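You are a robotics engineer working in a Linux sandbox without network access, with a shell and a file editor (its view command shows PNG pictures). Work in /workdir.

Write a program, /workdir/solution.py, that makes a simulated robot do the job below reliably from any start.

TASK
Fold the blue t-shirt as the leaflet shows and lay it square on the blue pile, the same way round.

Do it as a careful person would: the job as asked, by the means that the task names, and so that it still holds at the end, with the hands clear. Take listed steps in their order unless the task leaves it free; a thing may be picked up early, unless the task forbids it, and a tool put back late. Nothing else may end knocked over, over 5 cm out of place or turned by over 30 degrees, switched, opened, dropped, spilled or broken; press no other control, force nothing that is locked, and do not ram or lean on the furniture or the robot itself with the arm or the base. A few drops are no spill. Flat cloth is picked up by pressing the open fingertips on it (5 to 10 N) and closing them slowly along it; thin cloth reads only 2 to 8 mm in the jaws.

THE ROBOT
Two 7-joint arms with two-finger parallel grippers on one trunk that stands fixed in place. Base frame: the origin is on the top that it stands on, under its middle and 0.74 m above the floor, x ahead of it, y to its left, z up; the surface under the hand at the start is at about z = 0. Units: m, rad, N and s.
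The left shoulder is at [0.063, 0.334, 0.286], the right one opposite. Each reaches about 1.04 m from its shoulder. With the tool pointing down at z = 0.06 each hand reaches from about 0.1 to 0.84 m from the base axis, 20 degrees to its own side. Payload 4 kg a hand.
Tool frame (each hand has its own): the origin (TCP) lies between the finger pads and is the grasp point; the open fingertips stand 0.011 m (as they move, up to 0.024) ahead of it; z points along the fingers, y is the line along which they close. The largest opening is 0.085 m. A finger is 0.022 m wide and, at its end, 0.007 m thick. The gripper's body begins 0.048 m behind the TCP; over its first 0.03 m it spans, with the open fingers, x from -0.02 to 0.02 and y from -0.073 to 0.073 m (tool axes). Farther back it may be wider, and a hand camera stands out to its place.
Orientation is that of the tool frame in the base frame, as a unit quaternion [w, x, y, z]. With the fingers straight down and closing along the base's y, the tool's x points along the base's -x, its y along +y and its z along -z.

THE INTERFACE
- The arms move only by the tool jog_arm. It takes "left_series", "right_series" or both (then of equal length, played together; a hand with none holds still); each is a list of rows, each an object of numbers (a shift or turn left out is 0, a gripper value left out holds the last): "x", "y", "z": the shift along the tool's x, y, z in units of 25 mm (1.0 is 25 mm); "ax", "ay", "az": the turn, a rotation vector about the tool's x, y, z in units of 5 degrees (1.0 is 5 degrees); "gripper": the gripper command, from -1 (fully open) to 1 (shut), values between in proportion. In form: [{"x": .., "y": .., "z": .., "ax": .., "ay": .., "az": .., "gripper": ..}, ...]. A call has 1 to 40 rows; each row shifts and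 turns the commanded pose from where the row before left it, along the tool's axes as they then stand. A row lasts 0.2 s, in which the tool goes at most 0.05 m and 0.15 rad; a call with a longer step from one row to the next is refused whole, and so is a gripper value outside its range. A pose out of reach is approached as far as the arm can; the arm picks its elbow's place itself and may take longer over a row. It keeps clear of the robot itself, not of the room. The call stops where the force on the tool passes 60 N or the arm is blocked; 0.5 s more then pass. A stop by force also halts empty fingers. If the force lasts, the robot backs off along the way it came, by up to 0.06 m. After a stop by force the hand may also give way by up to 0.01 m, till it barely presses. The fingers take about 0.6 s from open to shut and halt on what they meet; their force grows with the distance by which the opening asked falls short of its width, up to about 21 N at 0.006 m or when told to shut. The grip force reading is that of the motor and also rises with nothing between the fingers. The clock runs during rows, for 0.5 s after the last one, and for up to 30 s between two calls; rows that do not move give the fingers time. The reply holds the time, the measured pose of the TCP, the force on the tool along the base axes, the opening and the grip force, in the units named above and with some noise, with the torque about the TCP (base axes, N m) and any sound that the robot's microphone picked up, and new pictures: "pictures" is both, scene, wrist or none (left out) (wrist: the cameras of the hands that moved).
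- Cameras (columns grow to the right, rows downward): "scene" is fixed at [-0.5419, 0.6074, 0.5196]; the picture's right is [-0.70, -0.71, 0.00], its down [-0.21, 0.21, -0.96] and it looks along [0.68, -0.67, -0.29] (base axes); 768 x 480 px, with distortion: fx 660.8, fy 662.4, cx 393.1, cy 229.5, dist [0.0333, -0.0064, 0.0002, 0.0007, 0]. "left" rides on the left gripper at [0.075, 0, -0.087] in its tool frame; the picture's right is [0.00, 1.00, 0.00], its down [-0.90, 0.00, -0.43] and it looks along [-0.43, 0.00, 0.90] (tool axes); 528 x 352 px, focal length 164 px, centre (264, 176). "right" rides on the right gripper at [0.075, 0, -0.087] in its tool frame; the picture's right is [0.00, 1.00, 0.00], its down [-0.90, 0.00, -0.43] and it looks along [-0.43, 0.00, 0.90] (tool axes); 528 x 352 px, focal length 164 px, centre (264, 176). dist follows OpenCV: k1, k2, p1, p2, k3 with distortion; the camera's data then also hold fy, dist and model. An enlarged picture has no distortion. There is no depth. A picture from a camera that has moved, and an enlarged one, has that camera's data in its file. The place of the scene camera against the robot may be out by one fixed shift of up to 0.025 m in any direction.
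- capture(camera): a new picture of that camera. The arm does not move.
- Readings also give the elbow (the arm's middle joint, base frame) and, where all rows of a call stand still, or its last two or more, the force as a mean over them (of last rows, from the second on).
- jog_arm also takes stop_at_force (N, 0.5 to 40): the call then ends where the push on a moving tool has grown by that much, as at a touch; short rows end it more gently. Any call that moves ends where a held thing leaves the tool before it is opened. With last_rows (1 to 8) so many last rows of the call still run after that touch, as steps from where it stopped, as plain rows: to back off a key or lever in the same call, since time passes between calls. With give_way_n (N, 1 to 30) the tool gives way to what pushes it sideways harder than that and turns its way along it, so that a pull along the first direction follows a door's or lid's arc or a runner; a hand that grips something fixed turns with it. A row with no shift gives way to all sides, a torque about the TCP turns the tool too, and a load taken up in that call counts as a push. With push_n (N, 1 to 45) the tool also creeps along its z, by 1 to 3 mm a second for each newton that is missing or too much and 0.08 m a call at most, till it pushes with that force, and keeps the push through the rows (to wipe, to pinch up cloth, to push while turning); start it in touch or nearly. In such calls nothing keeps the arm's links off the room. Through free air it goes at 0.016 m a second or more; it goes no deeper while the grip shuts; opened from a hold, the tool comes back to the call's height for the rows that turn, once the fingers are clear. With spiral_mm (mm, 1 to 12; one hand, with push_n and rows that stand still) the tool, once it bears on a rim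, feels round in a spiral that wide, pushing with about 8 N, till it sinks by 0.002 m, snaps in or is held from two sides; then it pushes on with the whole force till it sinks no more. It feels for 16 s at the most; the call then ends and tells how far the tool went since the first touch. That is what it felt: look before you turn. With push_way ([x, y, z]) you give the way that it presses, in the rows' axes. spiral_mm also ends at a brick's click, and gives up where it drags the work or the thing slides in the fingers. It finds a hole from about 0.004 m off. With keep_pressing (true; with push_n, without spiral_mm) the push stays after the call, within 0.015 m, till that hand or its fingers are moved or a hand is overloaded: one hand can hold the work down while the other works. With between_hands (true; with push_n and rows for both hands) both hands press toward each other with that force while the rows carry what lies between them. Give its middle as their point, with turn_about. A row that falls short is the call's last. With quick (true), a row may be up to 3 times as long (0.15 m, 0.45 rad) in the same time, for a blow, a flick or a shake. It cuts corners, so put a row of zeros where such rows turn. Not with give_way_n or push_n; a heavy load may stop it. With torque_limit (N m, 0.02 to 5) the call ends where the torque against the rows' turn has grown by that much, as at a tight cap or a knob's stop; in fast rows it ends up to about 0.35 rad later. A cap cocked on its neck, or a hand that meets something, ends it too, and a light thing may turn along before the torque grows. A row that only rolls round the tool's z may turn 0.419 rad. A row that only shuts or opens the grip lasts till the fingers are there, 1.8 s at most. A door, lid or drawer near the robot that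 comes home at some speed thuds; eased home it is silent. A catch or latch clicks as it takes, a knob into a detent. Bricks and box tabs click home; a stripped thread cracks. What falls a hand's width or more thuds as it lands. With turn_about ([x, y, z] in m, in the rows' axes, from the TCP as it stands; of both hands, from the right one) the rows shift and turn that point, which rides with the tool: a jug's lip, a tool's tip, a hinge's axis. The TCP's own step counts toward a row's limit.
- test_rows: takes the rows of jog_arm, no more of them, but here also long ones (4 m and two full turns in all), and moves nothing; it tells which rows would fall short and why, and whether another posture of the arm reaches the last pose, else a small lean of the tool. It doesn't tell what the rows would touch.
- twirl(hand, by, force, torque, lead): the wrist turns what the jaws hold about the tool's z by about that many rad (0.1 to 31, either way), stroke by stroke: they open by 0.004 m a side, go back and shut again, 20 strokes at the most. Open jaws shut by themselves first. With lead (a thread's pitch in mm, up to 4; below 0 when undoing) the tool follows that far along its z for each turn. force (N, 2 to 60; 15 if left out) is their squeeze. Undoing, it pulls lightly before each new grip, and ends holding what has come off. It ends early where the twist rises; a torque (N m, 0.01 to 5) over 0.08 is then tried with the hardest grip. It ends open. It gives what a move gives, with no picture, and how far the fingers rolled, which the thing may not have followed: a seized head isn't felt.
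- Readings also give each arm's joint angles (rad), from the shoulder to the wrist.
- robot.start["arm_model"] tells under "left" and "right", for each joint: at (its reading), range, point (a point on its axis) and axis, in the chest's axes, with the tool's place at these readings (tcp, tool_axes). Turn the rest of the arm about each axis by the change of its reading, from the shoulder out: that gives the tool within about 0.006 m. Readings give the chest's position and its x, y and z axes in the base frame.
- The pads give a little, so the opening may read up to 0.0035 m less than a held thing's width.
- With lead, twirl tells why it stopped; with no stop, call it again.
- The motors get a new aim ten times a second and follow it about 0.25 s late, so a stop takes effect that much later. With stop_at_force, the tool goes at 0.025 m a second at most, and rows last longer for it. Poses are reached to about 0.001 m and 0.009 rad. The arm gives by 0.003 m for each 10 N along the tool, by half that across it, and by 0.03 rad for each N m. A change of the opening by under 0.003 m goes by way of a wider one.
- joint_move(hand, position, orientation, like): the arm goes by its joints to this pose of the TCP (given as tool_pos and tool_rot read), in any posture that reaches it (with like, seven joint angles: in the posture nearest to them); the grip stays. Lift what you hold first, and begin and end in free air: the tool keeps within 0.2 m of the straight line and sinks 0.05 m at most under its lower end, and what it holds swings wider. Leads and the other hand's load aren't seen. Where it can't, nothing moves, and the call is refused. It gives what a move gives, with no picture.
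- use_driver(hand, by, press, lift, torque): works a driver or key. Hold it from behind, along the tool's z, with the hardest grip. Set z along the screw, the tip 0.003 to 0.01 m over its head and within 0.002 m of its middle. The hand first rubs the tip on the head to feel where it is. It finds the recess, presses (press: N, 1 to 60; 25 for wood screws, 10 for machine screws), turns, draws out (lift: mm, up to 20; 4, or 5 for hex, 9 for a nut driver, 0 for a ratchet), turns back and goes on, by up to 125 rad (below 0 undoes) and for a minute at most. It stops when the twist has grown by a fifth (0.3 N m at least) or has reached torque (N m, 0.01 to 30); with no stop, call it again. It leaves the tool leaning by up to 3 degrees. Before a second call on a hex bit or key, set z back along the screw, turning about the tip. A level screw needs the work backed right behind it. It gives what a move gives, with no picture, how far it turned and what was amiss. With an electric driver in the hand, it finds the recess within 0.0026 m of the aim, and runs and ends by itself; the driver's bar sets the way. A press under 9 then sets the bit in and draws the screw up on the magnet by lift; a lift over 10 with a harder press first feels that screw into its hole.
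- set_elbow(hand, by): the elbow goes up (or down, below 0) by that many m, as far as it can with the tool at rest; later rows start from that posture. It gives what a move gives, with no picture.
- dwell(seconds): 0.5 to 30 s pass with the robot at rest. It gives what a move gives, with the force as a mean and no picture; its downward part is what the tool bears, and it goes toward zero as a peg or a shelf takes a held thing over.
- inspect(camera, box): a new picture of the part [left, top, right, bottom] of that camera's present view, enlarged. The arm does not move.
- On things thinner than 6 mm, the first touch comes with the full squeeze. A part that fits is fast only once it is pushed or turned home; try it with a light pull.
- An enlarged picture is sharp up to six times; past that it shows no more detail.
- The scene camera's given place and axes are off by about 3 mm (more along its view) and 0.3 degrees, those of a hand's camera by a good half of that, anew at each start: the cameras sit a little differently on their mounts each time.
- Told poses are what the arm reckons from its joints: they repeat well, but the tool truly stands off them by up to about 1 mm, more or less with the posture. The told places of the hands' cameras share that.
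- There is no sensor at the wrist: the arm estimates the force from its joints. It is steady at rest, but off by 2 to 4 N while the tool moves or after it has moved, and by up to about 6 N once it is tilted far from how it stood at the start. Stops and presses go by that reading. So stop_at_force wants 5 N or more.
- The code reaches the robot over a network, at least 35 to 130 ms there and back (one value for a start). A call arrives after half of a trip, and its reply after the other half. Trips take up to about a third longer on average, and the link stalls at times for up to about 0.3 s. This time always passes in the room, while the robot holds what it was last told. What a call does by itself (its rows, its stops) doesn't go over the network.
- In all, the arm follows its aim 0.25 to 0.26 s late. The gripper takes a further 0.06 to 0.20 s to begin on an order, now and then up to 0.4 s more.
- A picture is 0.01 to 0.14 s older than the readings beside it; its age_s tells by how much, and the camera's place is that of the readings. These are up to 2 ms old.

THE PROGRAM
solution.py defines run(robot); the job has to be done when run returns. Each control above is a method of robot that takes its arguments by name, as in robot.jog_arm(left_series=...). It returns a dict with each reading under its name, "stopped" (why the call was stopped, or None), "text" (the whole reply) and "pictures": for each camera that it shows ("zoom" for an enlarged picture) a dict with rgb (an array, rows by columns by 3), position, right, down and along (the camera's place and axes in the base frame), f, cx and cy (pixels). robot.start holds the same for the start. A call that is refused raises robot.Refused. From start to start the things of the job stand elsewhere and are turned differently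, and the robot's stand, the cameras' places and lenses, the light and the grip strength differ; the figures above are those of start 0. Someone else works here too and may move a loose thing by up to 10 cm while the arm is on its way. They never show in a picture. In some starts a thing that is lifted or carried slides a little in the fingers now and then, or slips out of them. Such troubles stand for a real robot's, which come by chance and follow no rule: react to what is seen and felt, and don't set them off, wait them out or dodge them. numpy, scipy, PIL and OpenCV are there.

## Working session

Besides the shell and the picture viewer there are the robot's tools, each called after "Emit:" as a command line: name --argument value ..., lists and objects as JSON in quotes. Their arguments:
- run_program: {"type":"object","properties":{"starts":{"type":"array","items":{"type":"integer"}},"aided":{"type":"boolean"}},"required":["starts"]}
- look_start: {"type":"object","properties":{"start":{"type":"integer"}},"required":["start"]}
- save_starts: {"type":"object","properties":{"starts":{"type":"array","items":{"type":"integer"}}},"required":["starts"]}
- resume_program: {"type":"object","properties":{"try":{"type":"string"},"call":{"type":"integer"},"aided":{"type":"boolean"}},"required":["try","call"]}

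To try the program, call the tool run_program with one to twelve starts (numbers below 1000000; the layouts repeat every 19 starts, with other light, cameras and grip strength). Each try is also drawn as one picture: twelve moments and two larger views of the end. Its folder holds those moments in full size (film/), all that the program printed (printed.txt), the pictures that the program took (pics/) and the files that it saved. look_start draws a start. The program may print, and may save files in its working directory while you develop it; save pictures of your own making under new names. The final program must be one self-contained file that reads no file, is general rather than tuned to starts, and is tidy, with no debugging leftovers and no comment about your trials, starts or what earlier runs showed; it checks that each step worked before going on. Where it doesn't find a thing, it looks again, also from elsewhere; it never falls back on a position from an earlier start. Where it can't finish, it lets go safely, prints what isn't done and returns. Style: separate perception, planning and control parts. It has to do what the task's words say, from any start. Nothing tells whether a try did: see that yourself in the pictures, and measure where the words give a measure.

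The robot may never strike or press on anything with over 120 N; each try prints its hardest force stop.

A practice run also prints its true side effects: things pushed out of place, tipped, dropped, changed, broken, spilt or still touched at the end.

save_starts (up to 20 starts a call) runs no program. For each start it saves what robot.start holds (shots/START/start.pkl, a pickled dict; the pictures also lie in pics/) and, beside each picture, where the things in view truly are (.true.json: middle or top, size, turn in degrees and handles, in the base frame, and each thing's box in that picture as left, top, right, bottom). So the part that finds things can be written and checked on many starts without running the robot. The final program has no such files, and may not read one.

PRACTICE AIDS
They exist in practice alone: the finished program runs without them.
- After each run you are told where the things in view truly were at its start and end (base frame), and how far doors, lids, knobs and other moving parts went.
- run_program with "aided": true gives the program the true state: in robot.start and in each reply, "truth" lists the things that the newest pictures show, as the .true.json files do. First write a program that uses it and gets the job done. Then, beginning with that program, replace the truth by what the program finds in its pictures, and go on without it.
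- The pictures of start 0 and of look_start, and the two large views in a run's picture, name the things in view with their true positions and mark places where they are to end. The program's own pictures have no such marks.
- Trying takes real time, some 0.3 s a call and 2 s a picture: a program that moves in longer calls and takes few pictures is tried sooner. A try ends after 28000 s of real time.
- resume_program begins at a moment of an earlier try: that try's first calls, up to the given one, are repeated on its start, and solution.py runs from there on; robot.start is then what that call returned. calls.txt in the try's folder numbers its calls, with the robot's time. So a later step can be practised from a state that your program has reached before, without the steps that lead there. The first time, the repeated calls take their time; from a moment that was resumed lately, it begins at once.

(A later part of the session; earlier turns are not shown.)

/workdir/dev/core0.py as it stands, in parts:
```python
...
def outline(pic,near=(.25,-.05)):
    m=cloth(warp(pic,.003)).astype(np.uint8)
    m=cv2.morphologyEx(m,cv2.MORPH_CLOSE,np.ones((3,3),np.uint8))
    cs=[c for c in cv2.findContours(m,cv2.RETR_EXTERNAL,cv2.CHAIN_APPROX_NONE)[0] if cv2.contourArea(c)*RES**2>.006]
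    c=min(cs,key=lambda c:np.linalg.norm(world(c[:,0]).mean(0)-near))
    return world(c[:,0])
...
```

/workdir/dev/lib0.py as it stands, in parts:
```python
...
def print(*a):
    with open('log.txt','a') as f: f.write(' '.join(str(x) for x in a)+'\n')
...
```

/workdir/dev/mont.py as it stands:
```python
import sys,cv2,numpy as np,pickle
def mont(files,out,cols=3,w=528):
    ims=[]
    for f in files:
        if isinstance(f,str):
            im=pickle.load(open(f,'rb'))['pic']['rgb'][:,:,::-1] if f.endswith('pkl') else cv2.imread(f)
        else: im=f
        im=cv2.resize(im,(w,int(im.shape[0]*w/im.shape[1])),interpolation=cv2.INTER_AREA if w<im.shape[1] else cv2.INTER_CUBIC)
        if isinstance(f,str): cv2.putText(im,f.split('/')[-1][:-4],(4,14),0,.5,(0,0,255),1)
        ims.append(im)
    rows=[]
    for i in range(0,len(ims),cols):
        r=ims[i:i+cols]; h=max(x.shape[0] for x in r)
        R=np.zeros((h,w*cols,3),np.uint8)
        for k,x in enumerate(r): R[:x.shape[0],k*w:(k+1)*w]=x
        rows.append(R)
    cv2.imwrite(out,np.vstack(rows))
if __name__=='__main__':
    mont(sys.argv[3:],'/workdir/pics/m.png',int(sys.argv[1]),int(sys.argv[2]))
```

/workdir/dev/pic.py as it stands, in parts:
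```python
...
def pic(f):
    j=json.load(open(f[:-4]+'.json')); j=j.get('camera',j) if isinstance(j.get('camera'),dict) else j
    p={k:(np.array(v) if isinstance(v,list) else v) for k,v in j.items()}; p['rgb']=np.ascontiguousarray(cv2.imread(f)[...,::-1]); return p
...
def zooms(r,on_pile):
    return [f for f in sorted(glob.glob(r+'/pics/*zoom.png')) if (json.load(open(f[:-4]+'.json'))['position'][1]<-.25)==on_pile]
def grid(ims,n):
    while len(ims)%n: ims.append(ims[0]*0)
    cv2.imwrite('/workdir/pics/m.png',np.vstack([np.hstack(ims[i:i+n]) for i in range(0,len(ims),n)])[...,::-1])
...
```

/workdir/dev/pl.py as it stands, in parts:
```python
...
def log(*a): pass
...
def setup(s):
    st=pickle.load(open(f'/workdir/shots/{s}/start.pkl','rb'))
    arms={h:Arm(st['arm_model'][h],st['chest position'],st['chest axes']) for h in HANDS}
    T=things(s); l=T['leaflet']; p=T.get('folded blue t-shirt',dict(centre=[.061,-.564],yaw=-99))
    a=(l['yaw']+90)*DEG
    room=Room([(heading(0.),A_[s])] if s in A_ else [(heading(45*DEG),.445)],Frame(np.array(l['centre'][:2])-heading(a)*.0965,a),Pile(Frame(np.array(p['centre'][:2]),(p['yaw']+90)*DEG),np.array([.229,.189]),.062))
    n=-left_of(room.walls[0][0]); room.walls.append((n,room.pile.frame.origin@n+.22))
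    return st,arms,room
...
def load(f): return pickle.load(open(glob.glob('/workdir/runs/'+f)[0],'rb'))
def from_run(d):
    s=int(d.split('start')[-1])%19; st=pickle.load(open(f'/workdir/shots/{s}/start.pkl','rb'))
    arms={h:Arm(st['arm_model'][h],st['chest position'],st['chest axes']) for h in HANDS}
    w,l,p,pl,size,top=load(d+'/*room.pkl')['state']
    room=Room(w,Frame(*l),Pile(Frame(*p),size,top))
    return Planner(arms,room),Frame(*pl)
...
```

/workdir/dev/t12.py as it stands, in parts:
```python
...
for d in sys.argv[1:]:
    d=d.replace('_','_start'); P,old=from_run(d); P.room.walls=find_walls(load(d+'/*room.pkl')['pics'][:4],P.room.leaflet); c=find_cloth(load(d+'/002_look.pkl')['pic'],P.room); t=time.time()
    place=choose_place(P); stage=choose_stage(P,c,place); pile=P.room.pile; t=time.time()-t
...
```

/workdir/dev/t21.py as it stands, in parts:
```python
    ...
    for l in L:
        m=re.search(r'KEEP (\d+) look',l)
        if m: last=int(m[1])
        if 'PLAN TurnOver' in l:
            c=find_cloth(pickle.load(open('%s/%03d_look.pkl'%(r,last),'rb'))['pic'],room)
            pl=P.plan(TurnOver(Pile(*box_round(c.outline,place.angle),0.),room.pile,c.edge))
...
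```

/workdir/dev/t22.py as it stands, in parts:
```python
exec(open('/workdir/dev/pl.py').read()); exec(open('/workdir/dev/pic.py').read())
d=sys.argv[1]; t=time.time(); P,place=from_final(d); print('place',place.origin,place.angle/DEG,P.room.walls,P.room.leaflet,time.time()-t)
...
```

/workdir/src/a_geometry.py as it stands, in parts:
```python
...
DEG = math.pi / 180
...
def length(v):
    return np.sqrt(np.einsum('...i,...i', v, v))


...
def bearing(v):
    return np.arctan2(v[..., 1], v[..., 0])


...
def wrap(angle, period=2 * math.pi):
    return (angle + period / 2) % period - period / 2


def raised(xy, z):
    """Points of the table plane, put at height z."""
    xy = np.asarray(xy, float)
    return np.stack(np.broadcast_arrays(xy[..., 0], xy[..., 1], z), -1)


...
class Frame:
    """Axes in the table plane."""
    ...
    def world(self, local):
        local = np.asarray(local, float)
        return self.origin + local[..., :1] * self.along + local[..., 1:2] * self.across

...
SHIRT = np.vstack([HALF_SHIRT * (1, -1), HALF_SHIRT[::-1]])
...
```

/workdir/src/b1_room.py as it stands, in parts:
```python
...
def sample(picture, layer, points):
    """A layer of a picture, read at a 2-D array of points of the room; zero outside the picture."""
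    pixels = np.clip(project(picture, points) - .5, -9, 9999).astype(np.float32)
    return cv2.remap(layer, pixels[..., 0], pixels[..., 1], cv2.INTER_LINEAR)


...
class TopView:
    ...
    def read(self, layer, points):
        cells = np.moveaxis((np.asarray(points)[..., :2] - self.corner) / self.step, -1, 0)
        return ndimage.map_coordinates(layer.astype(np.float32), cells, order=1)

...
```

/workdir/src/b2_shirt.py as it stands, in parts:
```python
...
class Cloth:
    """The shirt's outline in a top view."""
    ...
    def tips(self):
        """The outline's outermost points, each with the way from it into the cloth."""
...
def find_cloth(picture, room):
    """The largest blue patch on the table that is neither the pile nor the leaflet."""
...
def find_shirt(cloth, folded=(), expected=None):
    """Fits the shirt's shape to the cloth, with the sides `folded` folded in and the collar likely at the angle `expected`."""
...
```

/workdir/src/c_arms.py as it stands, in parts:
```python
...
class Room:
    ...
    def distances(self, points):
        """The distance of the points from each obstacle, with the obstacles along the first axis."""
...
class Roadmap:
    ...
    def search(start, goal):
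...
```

```bash
cd /workdir && cat dev/t13.py dev/shim.py; cat src/a_geometry.py | sed -n 1,136p; ls runs/037_start127 | head -20
```

```text
# truth on the pile, mm in the true pile frame: outline corners | hem corners, sleeve ends | neck | top
exec(open('/workdir/dev/pl.py').read())
for d in sorted(x.split('/')[-1] for p in sys.argv[1:] for x in glob.glob('/workdir/runs/%s*'%p)):
    for f in sorted(glob.glob('/workdir/runs/%s/*final.pkl'%d))[-1:]:
        k=pickle.load(open(f,'rb')); t=k['truth']['blue t-shirt']; p=k['truth']['folded blue t-shirt']; F=Frame(np.array(p['centre'][:2]),(p['yaw']+90)*DEG)
        m=lambda C,n=3:str(np.round(1000*np.c_[F.local(np.array(C)),np.array(C)[:,2]][:,:n]).astype(int).tolist()).replace(' ','')[1:-1]
        print(d.replace('start',''),m(sorted(t['corners'],key=lambda c:bearing(F.local(c))),2),'|',m(t['own_corners']),'|',m([t['neck']]),'top%d'%(1000*t['top_z']))


# ---- dev shim ----
import os as _os, pickle as _pickle, time as _time, traceback as _tb
_T0 = _time.time()
_S = dict(n=0, calls=0, truth={}, clock=0)
try: START = int(_os.getcwd().split('start')[-1].split('_')[0])
except Exception: START = 0
K = START // 19
CAP = 5300
def _fmt(x):
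    if isinstance(x, (np.ndarray, float, np.floating)): return str(np.round(np.asarray(x, float), 3).tolist())
    return str(x)
def log(*a):
    with open('log.txt', 'a') as f: f.write('[%d t%.0f r%.0f] ' % (_S['calls'], _S['clock'], _time.time() - _T0) + ' '.join(map(_fmt, a)) + '\n')
def keep(name, **what):
    _S['n'] += 1
    what['truth'] = dict(_S['truth'])
    _pickle.dump(what, open('%03d_%s.pkl' % (_S['n'], name), 'wb'))
    t = _S['truth'].get('blue t-shirt')
    log('KEEP', _S['n'], name, *(('open', t.get('lies_open'), 'top', t['top_z']) if t else ()))
class _Robot:
    def __init__(s, r):
        s.r = r; s.Refused = r.Refused; s.start = dict(r.start); s.resumed = 'arm_model' not in s.start or len(s.start.get('pictures') or {}) < 3
        if 'left_tool_pos' not in s.start: s.start.update(r.dwell(seconds=.5)); _S['calls'] += 1
        if s.resumed:
            s.start['arm_model'] = _MODEL
            s.start['pictures'] = {h: r.capture(camera=h)['pictures'][h] for h in HANDS}; _S['calls'] += 2
        s.see(s.start)
    def see(s, rep):
        for t in rep.get('truth') or []:
            if t['name'].startswith('folded') and t['centre'][2] < .045: continue
            _S['truth'][t['name']] = t
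        _S['clock'] = rep.get('clock', _S['clock'])
    def __getattr__(s, name):
        def call(**k):
            if _time.time() - _T0 > CAP: raise TimeoutError('dev cap')
            _S['calls'] += 1
            try: rep = getattr(s.r, name)(**k)
            except s.Refused as e:
                _S['calls'] -= 1; log('REFUSED', name, e); raise
            s.see(rep)
            if 'left_tool_pos' in rep and name not in ('capture', 'inspect'):
                log('  .', name[:3], *['%s %s F%s g%.1f' % (h[0], np.round(rep[h + '_tool_pos'], 3).tolist(), np.round(rep[h + '_wrist_force']).astype(int).tolist(), rep[h + '_finger_gap'] * 1000) for h in HANDS])
                open('q.txt', 'a').write(repr((_S['calls'], [rep[h + '_joint angles'] for h in HANDS])) + '\n')
                for line in rep.get('text', '').split('\n'):
                    if not line.startswith(('clock', 'left_', 'right_', 'chest', 'left joints', 'right joints', 'head pan')): log('   |', line)
            return rep
        return call
_run = run
def run(robot):
    robot = _Robot(robot)
    try: (experiment if 'experiment' in globals() else _run)(robot)
    except Exception: log('CRASH', ' ~ '.join(l.strip() for l in _tb.format_exc().splitlines() if '^^' not in l)[-450:])
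    log('END')
"""Fold a crumpled t-shirt as the leaflet shows and lay it square on the pile.

Perception turns hand-camera pictures into top views of the table and finds the walls, the leaflet, the pile and the
shirt in them. Planning fits two-handed strokes to the arms and the room. Control plays them. The job at the end of the
file takes the leaflet's steps in turn and looks at the result of each.

Units are m, rad and s, in the base frame. A place on the shirt is (s, w): s runs from the hem to the collar and w across,
from the middle line.
"""
import contextlib
import functools
import heapq
import itertools
import math
from dataclasses import dataclass, field

import cv2
import numpy as np
from scipy import ndimage
from scipy.spatial import cKDTree
from scipy.spatial.transform import Rotation

# ======================================================================================================================
# Geometry
# ======================================================================================================================

HANDS = ('left', 'right')
DEG = math.pi / 180
UP = np.array([0., 0., 1.])


def length(v):
    return np.sqrt(np.einsum('...i,...i', v, v))


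def unit(v):
    v = np.asarray(v, float)
    return v / np.maximum(length(v), 1e-9)[..., None]


def heading(angle):
    return np.stack([np.cos(angle), np.sin(angle)], -1)


def bearing(v):
    return np.arctan2(v[..., 1], v[..., 0])


def left_of(v):
    return np.stack([-v[..., 1], v[..., 0]], -1)


def wrap(angle, period=2 * math.pi):
    return (angle + period / 2) % period - period / 2


def raised(xy, z):
    """Points of the table plane, put at height z."""
    xy = np.asarray(xy, float)
    return np.stack(np.broadcast_arrays(xy[..., 0], xy[..., 1], z), -1)


def turn(vector):
    """Rotation matrices of rotation vectors."""
    vector = np.asarray(vector, float)
    return Rotation.from_rotvec(vector.reshape(-1, 3)).as_matrix().reshape(vector.shape + (3,))


def tool_frame(yaw, lean=(0., 0.)):
    """Fingers down, the camera on the side `yaw`, the wrist leant over by the angle and toward the side of `lean`."""
    side = heading(yaw)
    x, y = raised(side, 0.), raised(-left_of(side), 0.)
    return turn(raised(left_of(np.asarray(lean, float)), 0.)) @ np.stack([x, y, np.broadcast_to(-UP, x.shape)], -1)


@dataclass
class Frame:
    """Axes in the table plane."""
    origin: np.ndarray
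    angle: float

    @property
    def along(self):
        return heading(self.angle)

    @property
    def across(self):
        return left_of(self.along)

    def world(self, local):
        local = np.asarray(local, float)
        return self.origin + local[..., :1] * self.along + local[..., 1:2] * self.across

    def local(self, world):
        offset = np.asarray(world, float)[..., :2] - self.origin
        return np.stack([(offset * self.along).sum(-1), (offset * self.across).sum(-1)], -1)


def outside(*faces):
    """The signed distance from a box-like body, given the signed distances from its faces."""
    faces = np.stack(np.broadcast_arrays(*faces))
    return np.sqrt((np.maximum(faces, 0) ** 2).sum(0)) + np.minimum(faces.max(0), 0)


def area(ring):
    """The area of a closed polygon, positive if it runs counter-clockwise."""
    return (left_of(ring) * np.roll(ring, -1, 0)).sum() / 2


def resampled(ring, step):
    """Evenly spaced points on a closed polygon."""
    ring = np.vstack([ring, ring[:1]])
    run = np.r_[0, np.cumsum(length(np.diff(ring, axis=0)))]
    marks = np.linspace(0, run[-1], max(int(run[-1] / step), 8), endpoint=False)
    return np.stack([np.interp(marks, run, ring[:, k]) for k in (0, 1)], -1)


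# ======================================================================================================================
# The things of the job
# ======================================================================================================================

# One half of the flat shirt's outline, from the hem round the sleeve to the collar.
HALF_SHIRT = np.array([(0, .155), (.255, .155), (.24, .18), (.296, .225), (.385, .14), (.416, .056), (.432, .044), (.426, .02)])
SHIRT = np.vstack([HALF_SHIRT * (1, -1), HALF_SHIRT[::-1]])
SHIRT_SPOTS = np.vstack([resampled(SHIRT, .05), list(itertools.product(np.arange(.06, .4, .075), (-.08, 0, .08)))])
SHIRT_LENGTH, HEM_WIDTH, COLLAR_WIDTH, NECK_TO_SUN = .432, .31, .09, .11
# The leaflet's depth, width and height as it stands, and the lean of its card.
LEAFLET_SIZE = (.193, .42, .265)
LEAFLET_LEAN = 28 * DEG


def half_width(s):
    """Where the sides are folded. The strip tapers toward the hem, so that the hem half lies hidden in the folded shirt."""
    return .084 + .043 * s


001_room.pkl
002_look.pkl
003_hover.pkl
004_hover.pkl
005_held.pkl
006_look.pkl
007_hover.pkl
008_hover.pkl
009_look.pkl
010_hover.pkl
011_hover.pkl
012_held.pkl
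013_look.pkl
014_hover.pkl
015_hover.pkl
016_held.pkl
017_look.pkl
018_hover.pkl
019_hover.pkl
020_held.pkl
```

```bash
cd /workdir && cat > dev/t23.py <<'E'
# data set of spreading looks with truth
exec(open('/workdir/dev/pl.py').read()); exec(open('/workdir/dev/pic.py').read())
import re
D=[]
for d in sorted(x.split('/')[-1] for x in glob.glob('/workdir/runs/03[0-7]_*')):
    try: L=open('runs/%s/log.txt'%d).read().split('\n'); P,place=from_run(d)
    except Exception as e: continue
    last=None; prev=None
    for i,l in enumerate(L):
        if m:=re.search(r'KEEP (\d+) look',l): last=int(m[1])
        if '] SHIRT' in l and last:
            nxt=next((re.search(r'PLAN (\w+) cost (\S+) strain \S+ \[.*?\] \[(.*?)\]',x) for x in L[i:] if '] PLAN' in x),None)
            k=load('%s/%03d_look.pkl'%(d,last)); t=k['truth'].get('blue t-shirt')
            if t and 'pic' in k and (c:=find_cloth(k['pic'],P.room)) and c.area>.06:
                v=c.view; g=np.linspace(.3,-.3,240); im=sample(k['pic'],k['pic']['rgb'],raised(np.stack(np.meshgrid(g,g,indexing='ij'),-1)+c.middle,0.))
                D.append(dict(name='%s/%d'%(d.replace('start',''),last),outline=c.outline,inward=c.inward,middle=c.middle,area=c.area,sun=c.sun_showing,pr=c.print and (c.print.origin,c.print.angle),t=t,im=im,next=nxt and nxt.groups()))
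            last=None
for d in sorted(x.split('/')[-1] for x in glob.glob('/workdir/runs/038_*')):
    st,arms,room=setup(int(d[-3:])%19)
    for f in zooms('runs/'+d,False):
        p=pic(f); c=find_cloth(p,room)
        if c and c.area>.088:
            g=np.linspace(.3,-.3,240); im=sample(p,p['rgb'],raised(np.stack(np.meshgrid(g,g,indexing='ij'),-1)+c.middle,0.))
            D.append(dict(name='%s/%s'%(d.replace('start',''),f[-12:-9]),outline=c.outline,inward=c.inward,middle=c.middle,area=c.area,sun=c.sun_showing,pr=c.print and (c.print.origin,c.print.angle),t=None,im=im,next=None))
pickle.dump(D,open('dev/looks.pkl','wb')); print(len(D)); print(D[0]['t'])
E
time python dev/t23.py
```

```text
297
{'name': 'blue t-shirt', 'centre': [0.314, -0.03, 0.007], 'corners': [[0.199, -0.194, 0.023], [0.522, 0.071, 0.011], [0.304, 0.217, 0.002], [0.073, -0.016, 0.001]], 'top_z': 0.039, 'own_corners': [[0.508, 0.074, 0.002], [0.295, 0.197, 0.003], [0.073, -0.016, 0.001], [0.461, -0.13, 0.001]], 'lies_open': 0.78, 'neck': [0.217, -0.154, 0.023]}
real	0m22.979s
user	0m21.813s
sys	0m1.853s
```

```bash
cd /workdir && cat > dev/lk.py <<'E'
exec(open('/workdir/dev/pl.py').read()); exec(open('/workdir/dev/pic.py').read())
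D=pickle.load(open('dev/looks.pkl','rb'))
def cl(d):
    c=Cloth.__new__(Cloth); c.outline,c.inward,c.middle,c.area,c.sun_showing=d['outline'],d['inward'],d['middle'],d['area'],d['sun']; c.print=d['pr'] and Frame(*d['pr']); c.tree=cKDTree(c.outline); return c
def draw(d,s=None,txt='',pts=()):
    im=np.ascontiguousarray(d['im']).copy(); to=lambda p:tuple(int(v) for v in np.round((.3-(np.array(p)[:2]-d['middle']))[::-1]/.6*239))
    if d['t']:
        for p in d['t']['own_corners'][:2]: cv2.circle(im,to(p),3,(0,255,0),-1)
        cv2.circle(im,to(d['t']['neck']),3,(255,255,0),-1)
    if s:
        cv2.polylines(im,[np.array([to(p) for p in s.frame.world(SHIRT)])],True,(255,80,80),1)
        for p in s.hem_corners: cv2.circle(im,to(p),5,(255,0,0) if s.hem_shows else (0,0,0),1)
    for p in pts: cv2.circle(im,to(p),4,(255,0,255),2)
    cv2.putText(im,d['name']+' '+txt,(2,11),0,.4,(255,0,0),1); return im
def hemerr(d,s):
    T=np.array(d['t']['own_corners'])[:2,:2]; H=np.array(s.hem_corners)
    return min(length(T-H).max(),length(T[::-1]-H).max())
def angerr(d,s):
    T=np.array(d['t']['own_corners'])[:2,:2].mean(0); return abs(wrap(bearing(np.array(d['t']['neck'][:2])-T)-s.frame.angle))/DEG
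E
cat > dev/t24.py <<'E'
exec(open('/workdir/dev/lk.py').read())
ims=[];n=0
for d in D:
    if not d['t']: continue
    s=find_shirt(cl(d)); n+=1
    if d['area']>.085 and (angerr(d,s)>25 or hemerr(d,s)>.06 or not s.hem_shows): ims.append(draw(d,s,'%d %d %s'%(angerr(d,s),1000*hemerr(d,s),(d['next'] or ' ')[0][:3])))
print(n,len(ims)); grid(ims[:56],8)
E
time python dev/t24.py
```

```text
202 22
real	0m6.037s
user	0m6.146s
sys	0m0.080s
```

View /workdir/pics/m.png

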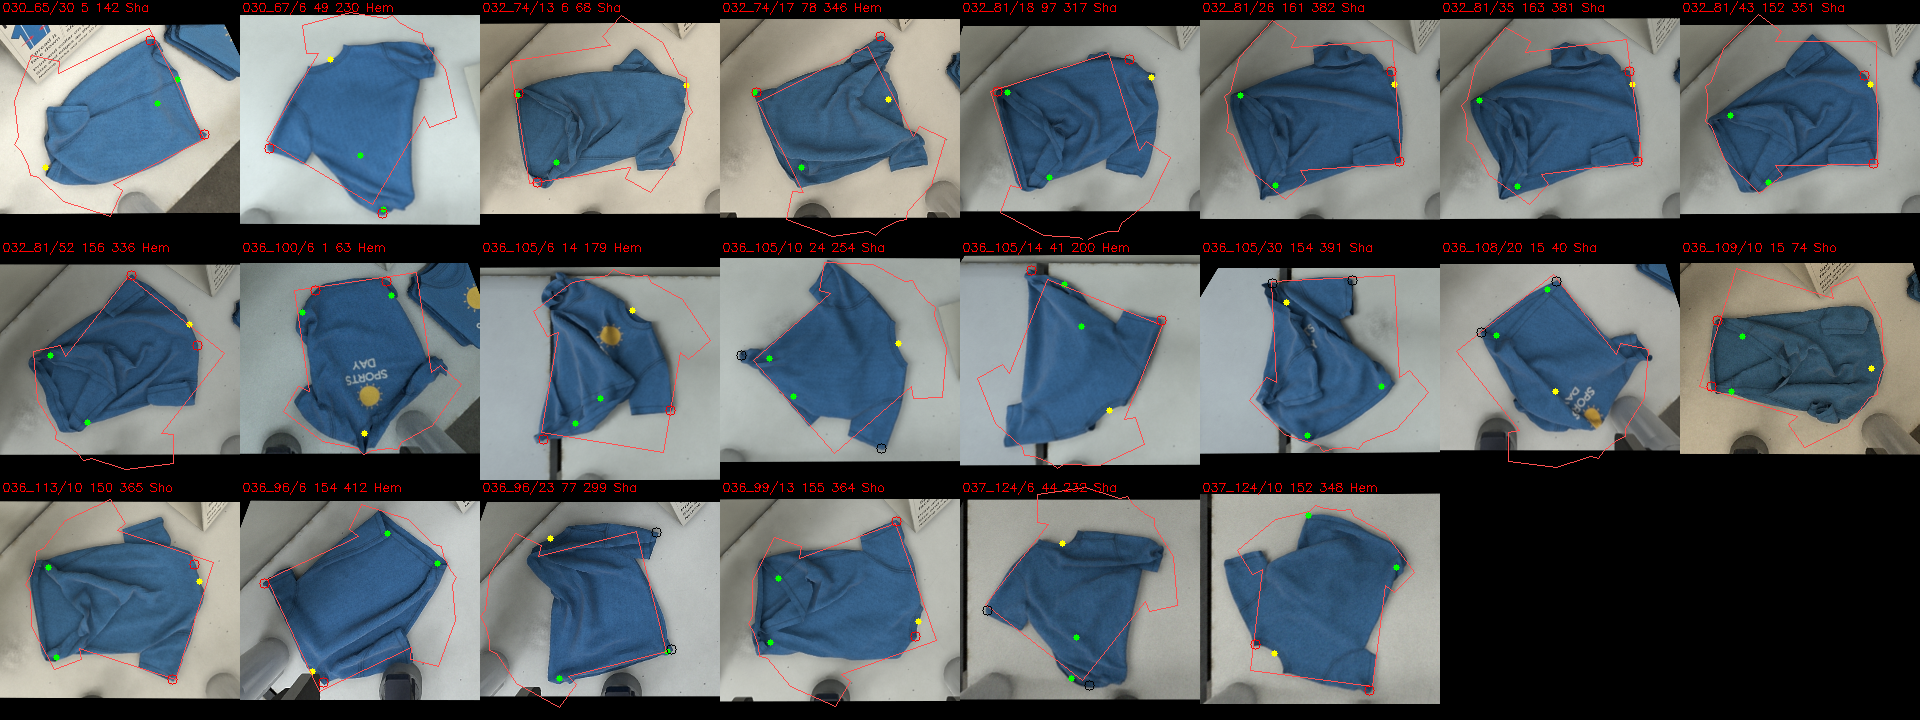

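```bash
cd /workdir && cat > dev/t25.py <<'E'
exec(open('/workdir/dev/pl.py').read()); exec(open('/workdir/dev/pic.py').read())
ims=[]
for d in ['037_start124','037_start117','037_start121','037_start115','037_start127','037_start128','037_start129','037_start131']:
    P,place=from_run(d); k=load(d+'/002_look.pkl'); p=k['pic']; c=find_cloth(p,P.room); px=440; R=.22
    g=np.linspace(R,-R,px); im=np.ascontiguousarray(sample(p,p['rgb'],raised(np.stack(np.meshgrid(g,g,indexing='ij'),-1)+c.middle,0.)))
    to=lambda p:tuple(int(v) for v in np.round((R-(np.array(p)[:2]-c.middle))[::-1]/(2*R)*(px-1)))
    for t,i in c.tips(): cv2.line(im,to(t),to(t+.02*i),(255,0,0) if P.room.distances(raised(t+.02*i,.06)).min()>.035 else (0,0,0),2)
    t=k['truth']['blue t-shirt']
    for q in t['own_corners'][:2]: cv2.circle(im,to(q),4,(0,255,0),-1)
    for q in t['own_corners'][2:]: cv2.circle(im,to(q),4,(255,255,255),-1)
    cv2.circle(im,to(t['neck']),4,(255,255,0),-1)
    for n in (3,4): cv2.circle(im,to(load(d+'/%03d_hover.pkl'%n)['point']),7,(255,0,255),2)
    cv2.putText(im,d+str(c.middle.round(2)),(3,14),0,.5,(255,0,0),1); ims.append(im)
grid(ims,4)
E
python dev/t25.py; grep -E "place|plan|PLAN|SHIRT" runs/037_start124/log.txt | cut -c1-170 | grep -v "plan " | sed -n 10,50p
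```

```text
[7 t26 r199] place 174 [0.32, 0.01] 721.181
[10 t58 r261] place 260 [0.33, 0.24] 65.63
[10 t58 r274] place 240 [0.28, 0.21] 62.329
[10 t58 r281] place 80 [0.34, 0.24] 359.875
[10 t58 r288] place 60 [0.28, 0.24] 820.086
[10 t58 r302] place 220 [0.25, 0.14] 87.359
[10 t58 r311] place 40 [0.3, 0.15] 729.185
[10 t58 r319] place 20 [0.29, 0.08] 404.407
[10 t58 r336] place 300 [0.28, 0.0] 344.014
[10 t58 r351] place 200 [0.27, 0.07] 88.89
[10 t58 r358] place 120 [0.28, 0.03] 71.358
[10 t58 r358] SHIRT   area 0.034 0.31 67 [19.7, 0.7, 3.8, 2.7, -16.0, 18.5]
[10 t58 r370] PLAN Shake cost 11.6 strain 0.04 [1.0, 0.0, 0.0] [0.002, 0.063, -0.254, 1.0, 0.052, -0.029, 0.065, 0.418, 0.267] [[12, 5, 21], [4, 57, 23]]
[42 t142 r1094] SHIRT   area 0.102 0.357 128 [4.0, 2.2, 0.1, 1.8, -1.5, 10.5]
[42 t142 r1099] PLAN Shake cost 19.8 strain 0.09 [0.0, 1.0, 1.0] [0.005, 0.082, 1.892, -1.0, 0.076, 0.014, 0.05, 0.238, 0.286] [[12, 9, 23], [4, 57, 18]]
[70 t197 r1625] SHIRT hem  area 0.123 0.399 159 [2.5, 0.9, 3.2, 4.7, 5.2, 2.5]
[70 t197 r1638] PLAN HemLay cost 96.5 strain 0.40 [1.0, 1.0, 1.0] [0.009, 0.001, -2.477, 1.0, 0.124, -0.186, 0.031, -0.568, -0.051] [[17, 17, 24], [24, 14, 34]]
[99 t272 r2320] SHIRT hem  area 0.102 0.315 174 [4.7, 5.4, 1.2, 1.1, -0.5, 10.0]
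[99 t272 r2360] PLAN HemLay cost 51.6 strain 0.04 [0.0, 1.0, 1.0] [0.007, -0.003, -2.963, 1.0, 0.214, -0.125, 0.037, 0.149, -0.211] [[27, 66, 11], [3, 11, 21]]
[125 t359 r2958] SHIRT hem  area 0.131 0.026 2 [0.1, 0.3, 1.2, 0.4, -0.0, 7.7]
[125 t359 r2961] PLAN ShoulderLay cost 19.5 strain 0.07 [0.0, 0.0, 0.0] [0.051, -0.004, -0.299, -1.0, 0.018, -0.038, 0.037, 0.03, 0.189] [[4, 43, 7], [15, 38, 16]]
[152 t421 r3477] SHIRT hem  area 0.137 0.088 -13 [0.9, 0.7, 0.2, 0.2, -0.2, 0.2]
[152 t421 r3481] PLAN HemLay cost 28.1 strain 0.04 [0.0, 1.0, 0.0] [0.008, -0.002, 0.241, 1.0, -0.008, -0.002, 0.036, 0.093, -0.2] [[3, 10, 7], [8, 7, 20]]
[178 t475 r3914] SHIRT hem  area 0.140 0.007 0 [0.2, 0.7, -0.3, 0.3, -0.3, 0.0]
[178 t475 r3916] PLAN Fold cost 1.1 strain 0.01 [0.0, 1.0, 0.0] [] [[7, 17, 25], [8, 16, 25]]
[200 t524 r4178] PLAN Fold cost 0.0 strain 0.00 [0.0, 0.0, 1.0] [] [[3, 16, 25], [3, 15, 24]]
[223 t574 r4397] PLAN Fold cost 36.7 strain 0.23 [0.0, 0.0, 1.0] [] [[18, 12, 4], [13, 25, 18]]
[249 t634 r4806] PLAN TurnOver cost 74.0 strain 0.28 [0.0, 1.0, 1.0] [-0.01, -0.001, -0.509, -1.0, 0.019, -0.005, 0.012, -1.052, 0.523] [[5, 50, 61], [22, 12, 31]]
```

View /workdir/pics/m.png

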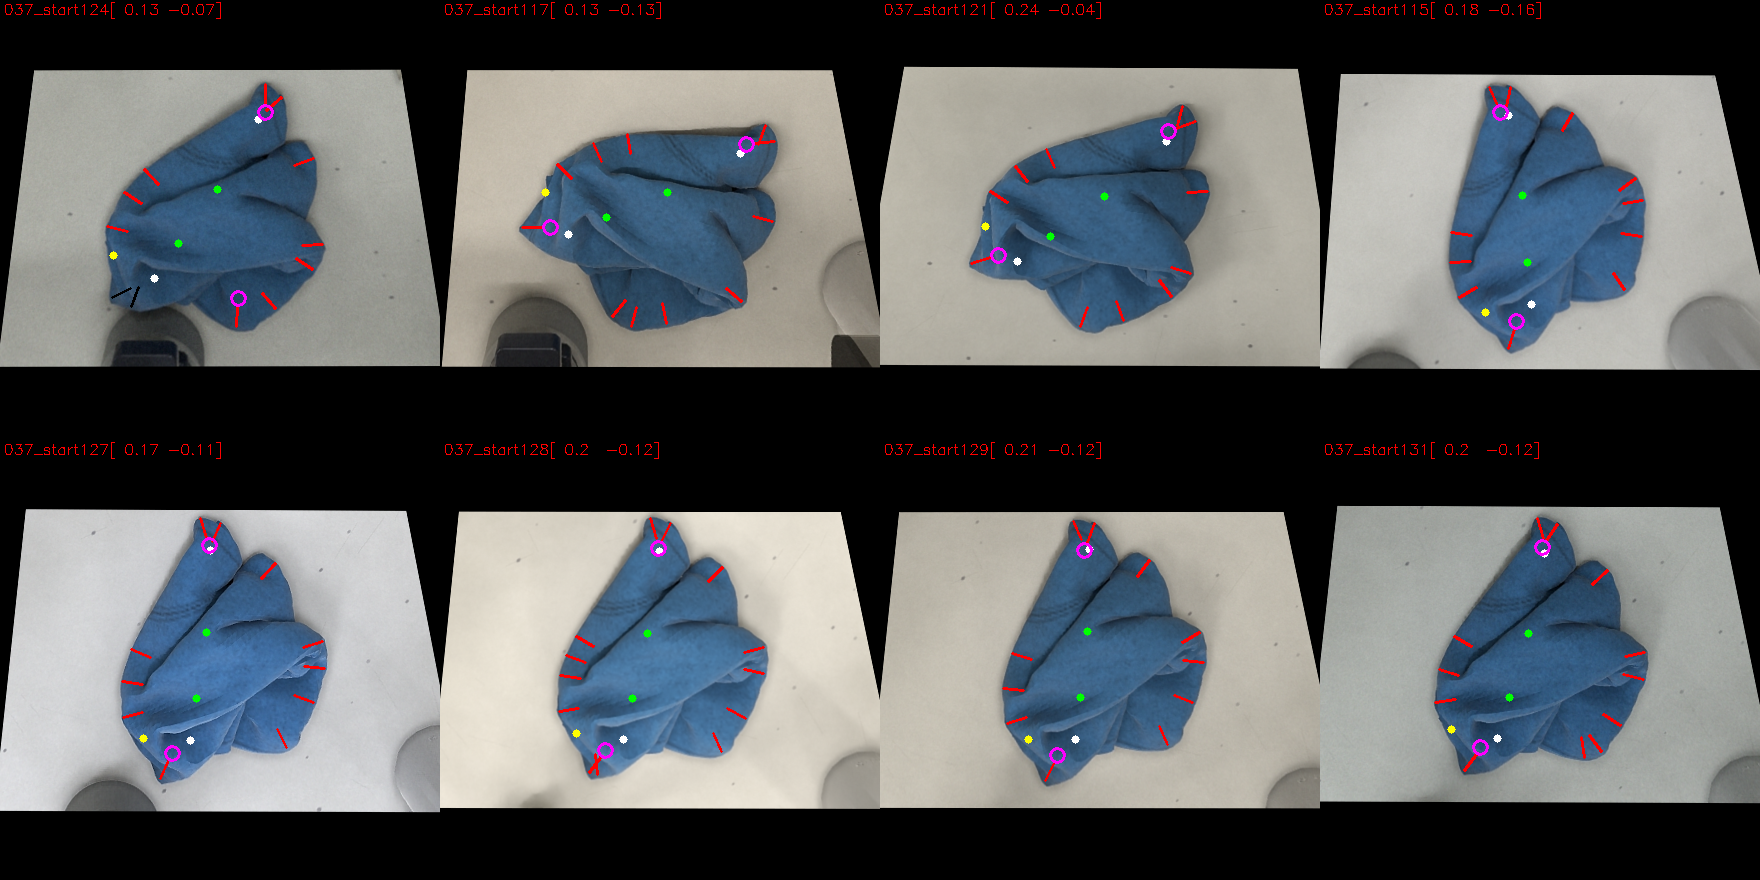

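```bash
cd /workdir && cat > dev/t26.py <<'E'
exec(open('/workdir/dev/lk.py').read())
ims=[]
for d in D:
    if any(d['name'].startswith(a) for a in sys.argv[1:]):
        s=find_shirt(cl(d)); ims.append(draw(d,s,'%s'%((d['next'] or ' ')[0][:3])))
print(len(ims)); grid(ims[:64],8)
E
python dev/t26.py 038_228 038_230 038_231 038_232 038_236 038_24 038_258 037_127
```

```text
80
```

View /workdir/pics/m.png

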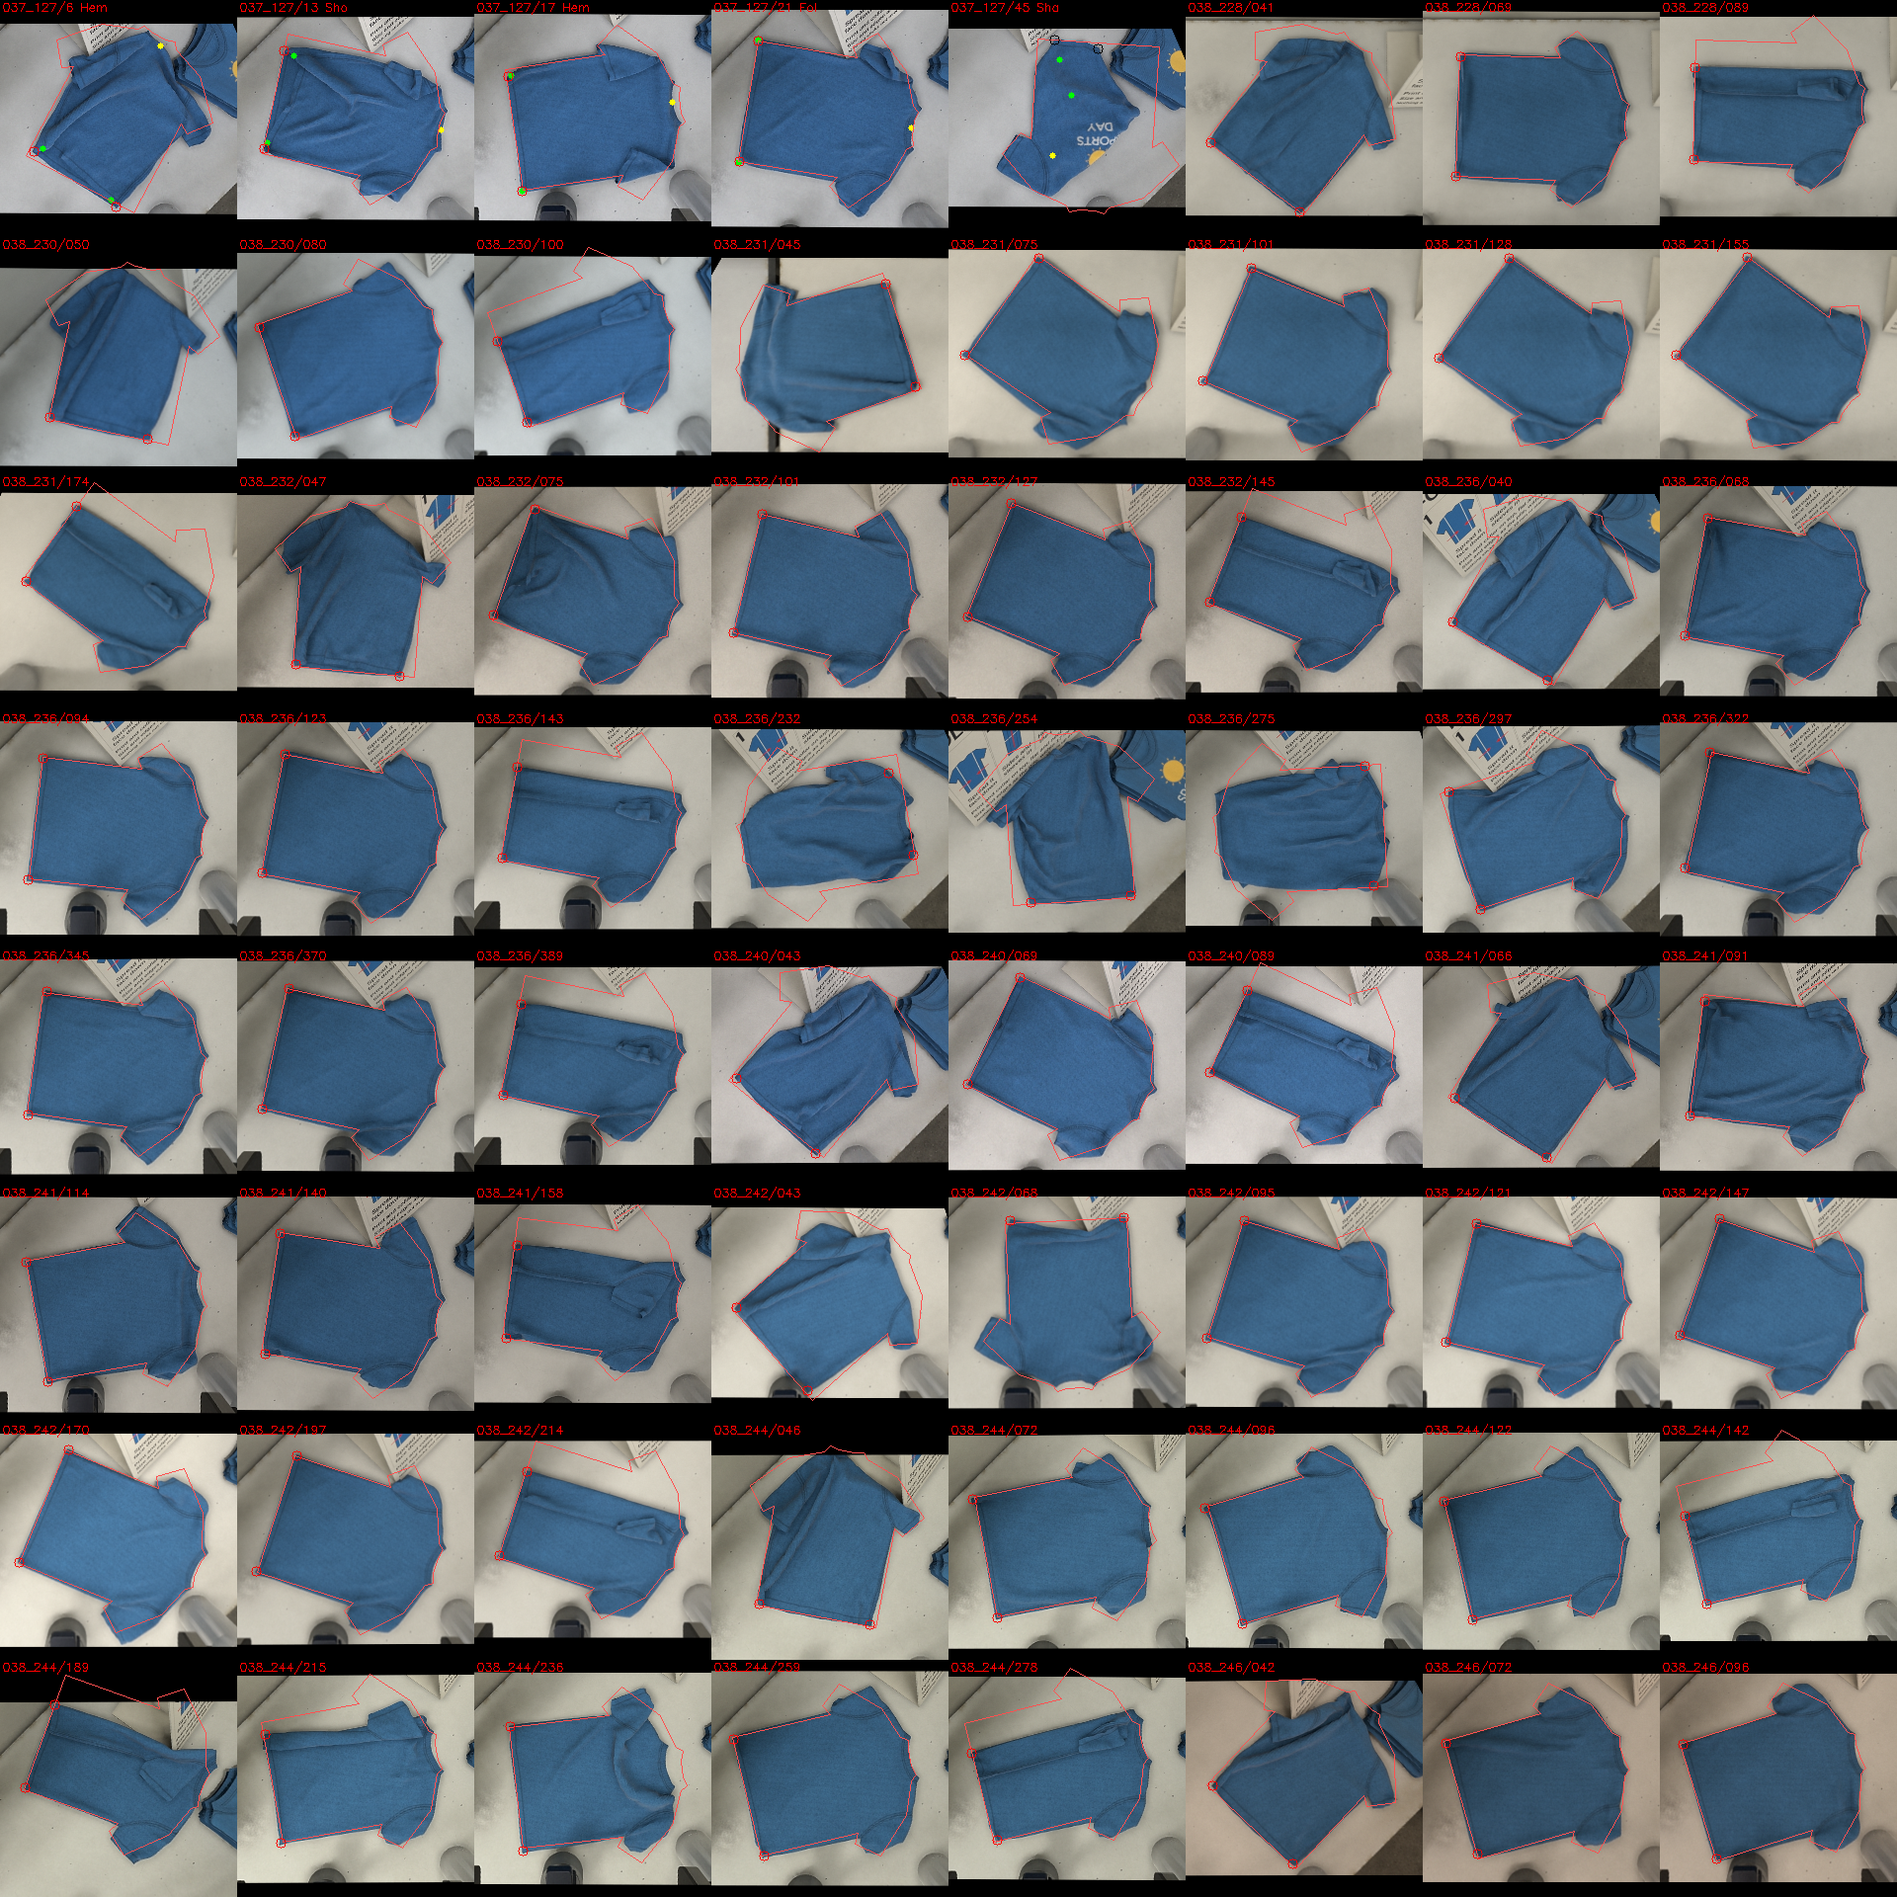

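```bash
cd /workdir && cat > dev/t27.py <<'E'
exec(open('/workdir/dev/lk.py').read())
from numpy.lib.stride_tricks import sliding_window_view
LAB={'049':25,'077':272,'106':45,'132':150,'157':160,'183':148,'208':32,'231':272,'257':-5,'283':118,'287':118,'309':180,'334':222,'359':227,'379':227,'440':-17,'467':77,'490':0,'508':0,'533':242}
def truth(d):
    if d['t']: return bearing(np.array(d['t']['neck'][:2])-np.array(d['t']['own_corners'])[:2,:2].mean(0))
    if d['name'].startswith('038_238'): return LAB[d['name'][-3:]]*DEG
    return find_shirt(cl(d),(),270*DEG).frame.angle
def neck(c,sh=(20,42),bay=32,n=20,g=3):
    ways=np.unwrap(bearing(np.tile(-c.inward,(2,1)))); out=[]
    for half in (15,17,19,21):
        k=np.arange(-half-n,half+n+1); b=bay+2*(half-15)
        T=np.sign(k)*np.interp(np.abs(k),(0,half-g,half+g,half+n),(0,-b,sh[1]-2*(half-15),sh[0]-(half-15)))*DEG
        W=sliding_window_view(ways,len(k))-T; i=W.std(1).argmin()
        out.append((W[i].std()/DEG,W[i].mean(),c.outline[(i+half+n)%len(c.outline)]))
    return min(out,key=lambda o:o[0])
C=[(d,cl(d),truth(d)) for d in D]
for kw in [{},dict(bay=26),dict(bay=22),dict(bay=26,n=14),dict(bay=26,n=26),dict(bay=26,sh=(20,32)),dict(bay=26,sh=(12,40)),dict(bay=26,g=4)]:
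    R=[(neck(c,**kw),t) for d,c,t in C]; m=np.array([r[0] for r,t in R]); ok=np.array([abs(wrap(r[1]-t))<45*DEG for r,t in R])
    print(kw,'lowest wrong',np.sort(m[~ok])[:4].round(1),'right under it',(m[ok]<m[~ok].min()).sum(),'of',len(m),[round(x) for x,(d,_,_) in zip(m,C) if d['name'].startswith(('038_238','037_124','030_67/6','036_105/1'))])
E
python dev/t27.py
```

```text
{} lowest wrong [ 7.  10.7 13.2 15. ] right under it 32 of 297 [8, 10, 10, 9, 9, 3, 20, 10, 12, 10, 7, 8, 13, 6, 9, 4, 8, 9, 9, 6, 6, 7, 13, 6, 13, 15, 7, 9, 9, 16]
{'bay': 26} lowest wrong [ 5.9 11.3 12.  13.5] right under it 34 of 297 [6, 8, 8, 8, 9, 4, 19, 9, 10, 8, 6, 5, 13, 5, 9, 4, 6, 7, 8, 6, 6, 7, 13, 6, 13, 13, 6, 8, 8, 15]
{'bay': 22} lowest wrong [ 5.7 11.4 12.8 14.2] right under it 46 of 297 [5, 7, 8, 7, 10, 5, 17, 8, 9, 7, 5, 4, 13, 6, 8, 5, 6, 7, 8, 7, 6, 7, 13, 6, 13, 13, 6, 8, 8, 15]
{'bay': 26, 'n': 14} lowest wrong [ 6.2 12.7 13.7 13.8] right under it 68 of 297 [6, 8, 8, 8, 9, 3, 16, 8, 11, 7, 5, 5, 13, 4, 8, 5, 6, 7, 8, 5, 5, 7, 10, 6, 6, 14, 7, 7, 7, 14]
{'bay': 26, 'n': 26} lowest wrong [ 6.2 12.3 14.1 14.3] right under it 34 of 297 [6, 8, 9, 8, 9, 4, 18, 9, 10, 8, 6, 5, 12, 5, 9, 4, 7, 7, 8, 6, 6, 7, 14, 6, 17, 14, 6, 8, 8, 18]
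{'bay': 26, 'sh': (20, 32)} lowest wrong [ 6.1 12.  13.2 13.4] right under it 68 of 297 [7, 6, 7, 6, 8, 5, 16, 6, 9, 7, 8, 6, 11, 5, 6, 7, 5, 6, 7, 6, 5, 6, 12, 6, 12, 12, 6, 5, 5, 13]
{'bay': 26, 'sh': (12, 40)} lowest wrong [ 6.4 13.5 14.  14.7] right under it 45 of 297 [8, 8, 9, 9, 10, 5, 17, 8, 10, 7, 8, 7, 13, 6, 8, 7, 8, 8, 9, 8, 7, 8, 14, 7, 15, 12, 8, 8, 8, 15]
{'bay': 26, 'g': 4} lowest wrong [ 6.4 10.7 11.5 13.3] right under it 41 of 297 [7, 8, 8, 8, 9, 5, 18, 9, 11, 8, 6, 6, 13, 6, 9, 5, 6, 7, 7, 7, 6, 7, 12, 6, 13, 13, 7, 8, 8, 15]
```

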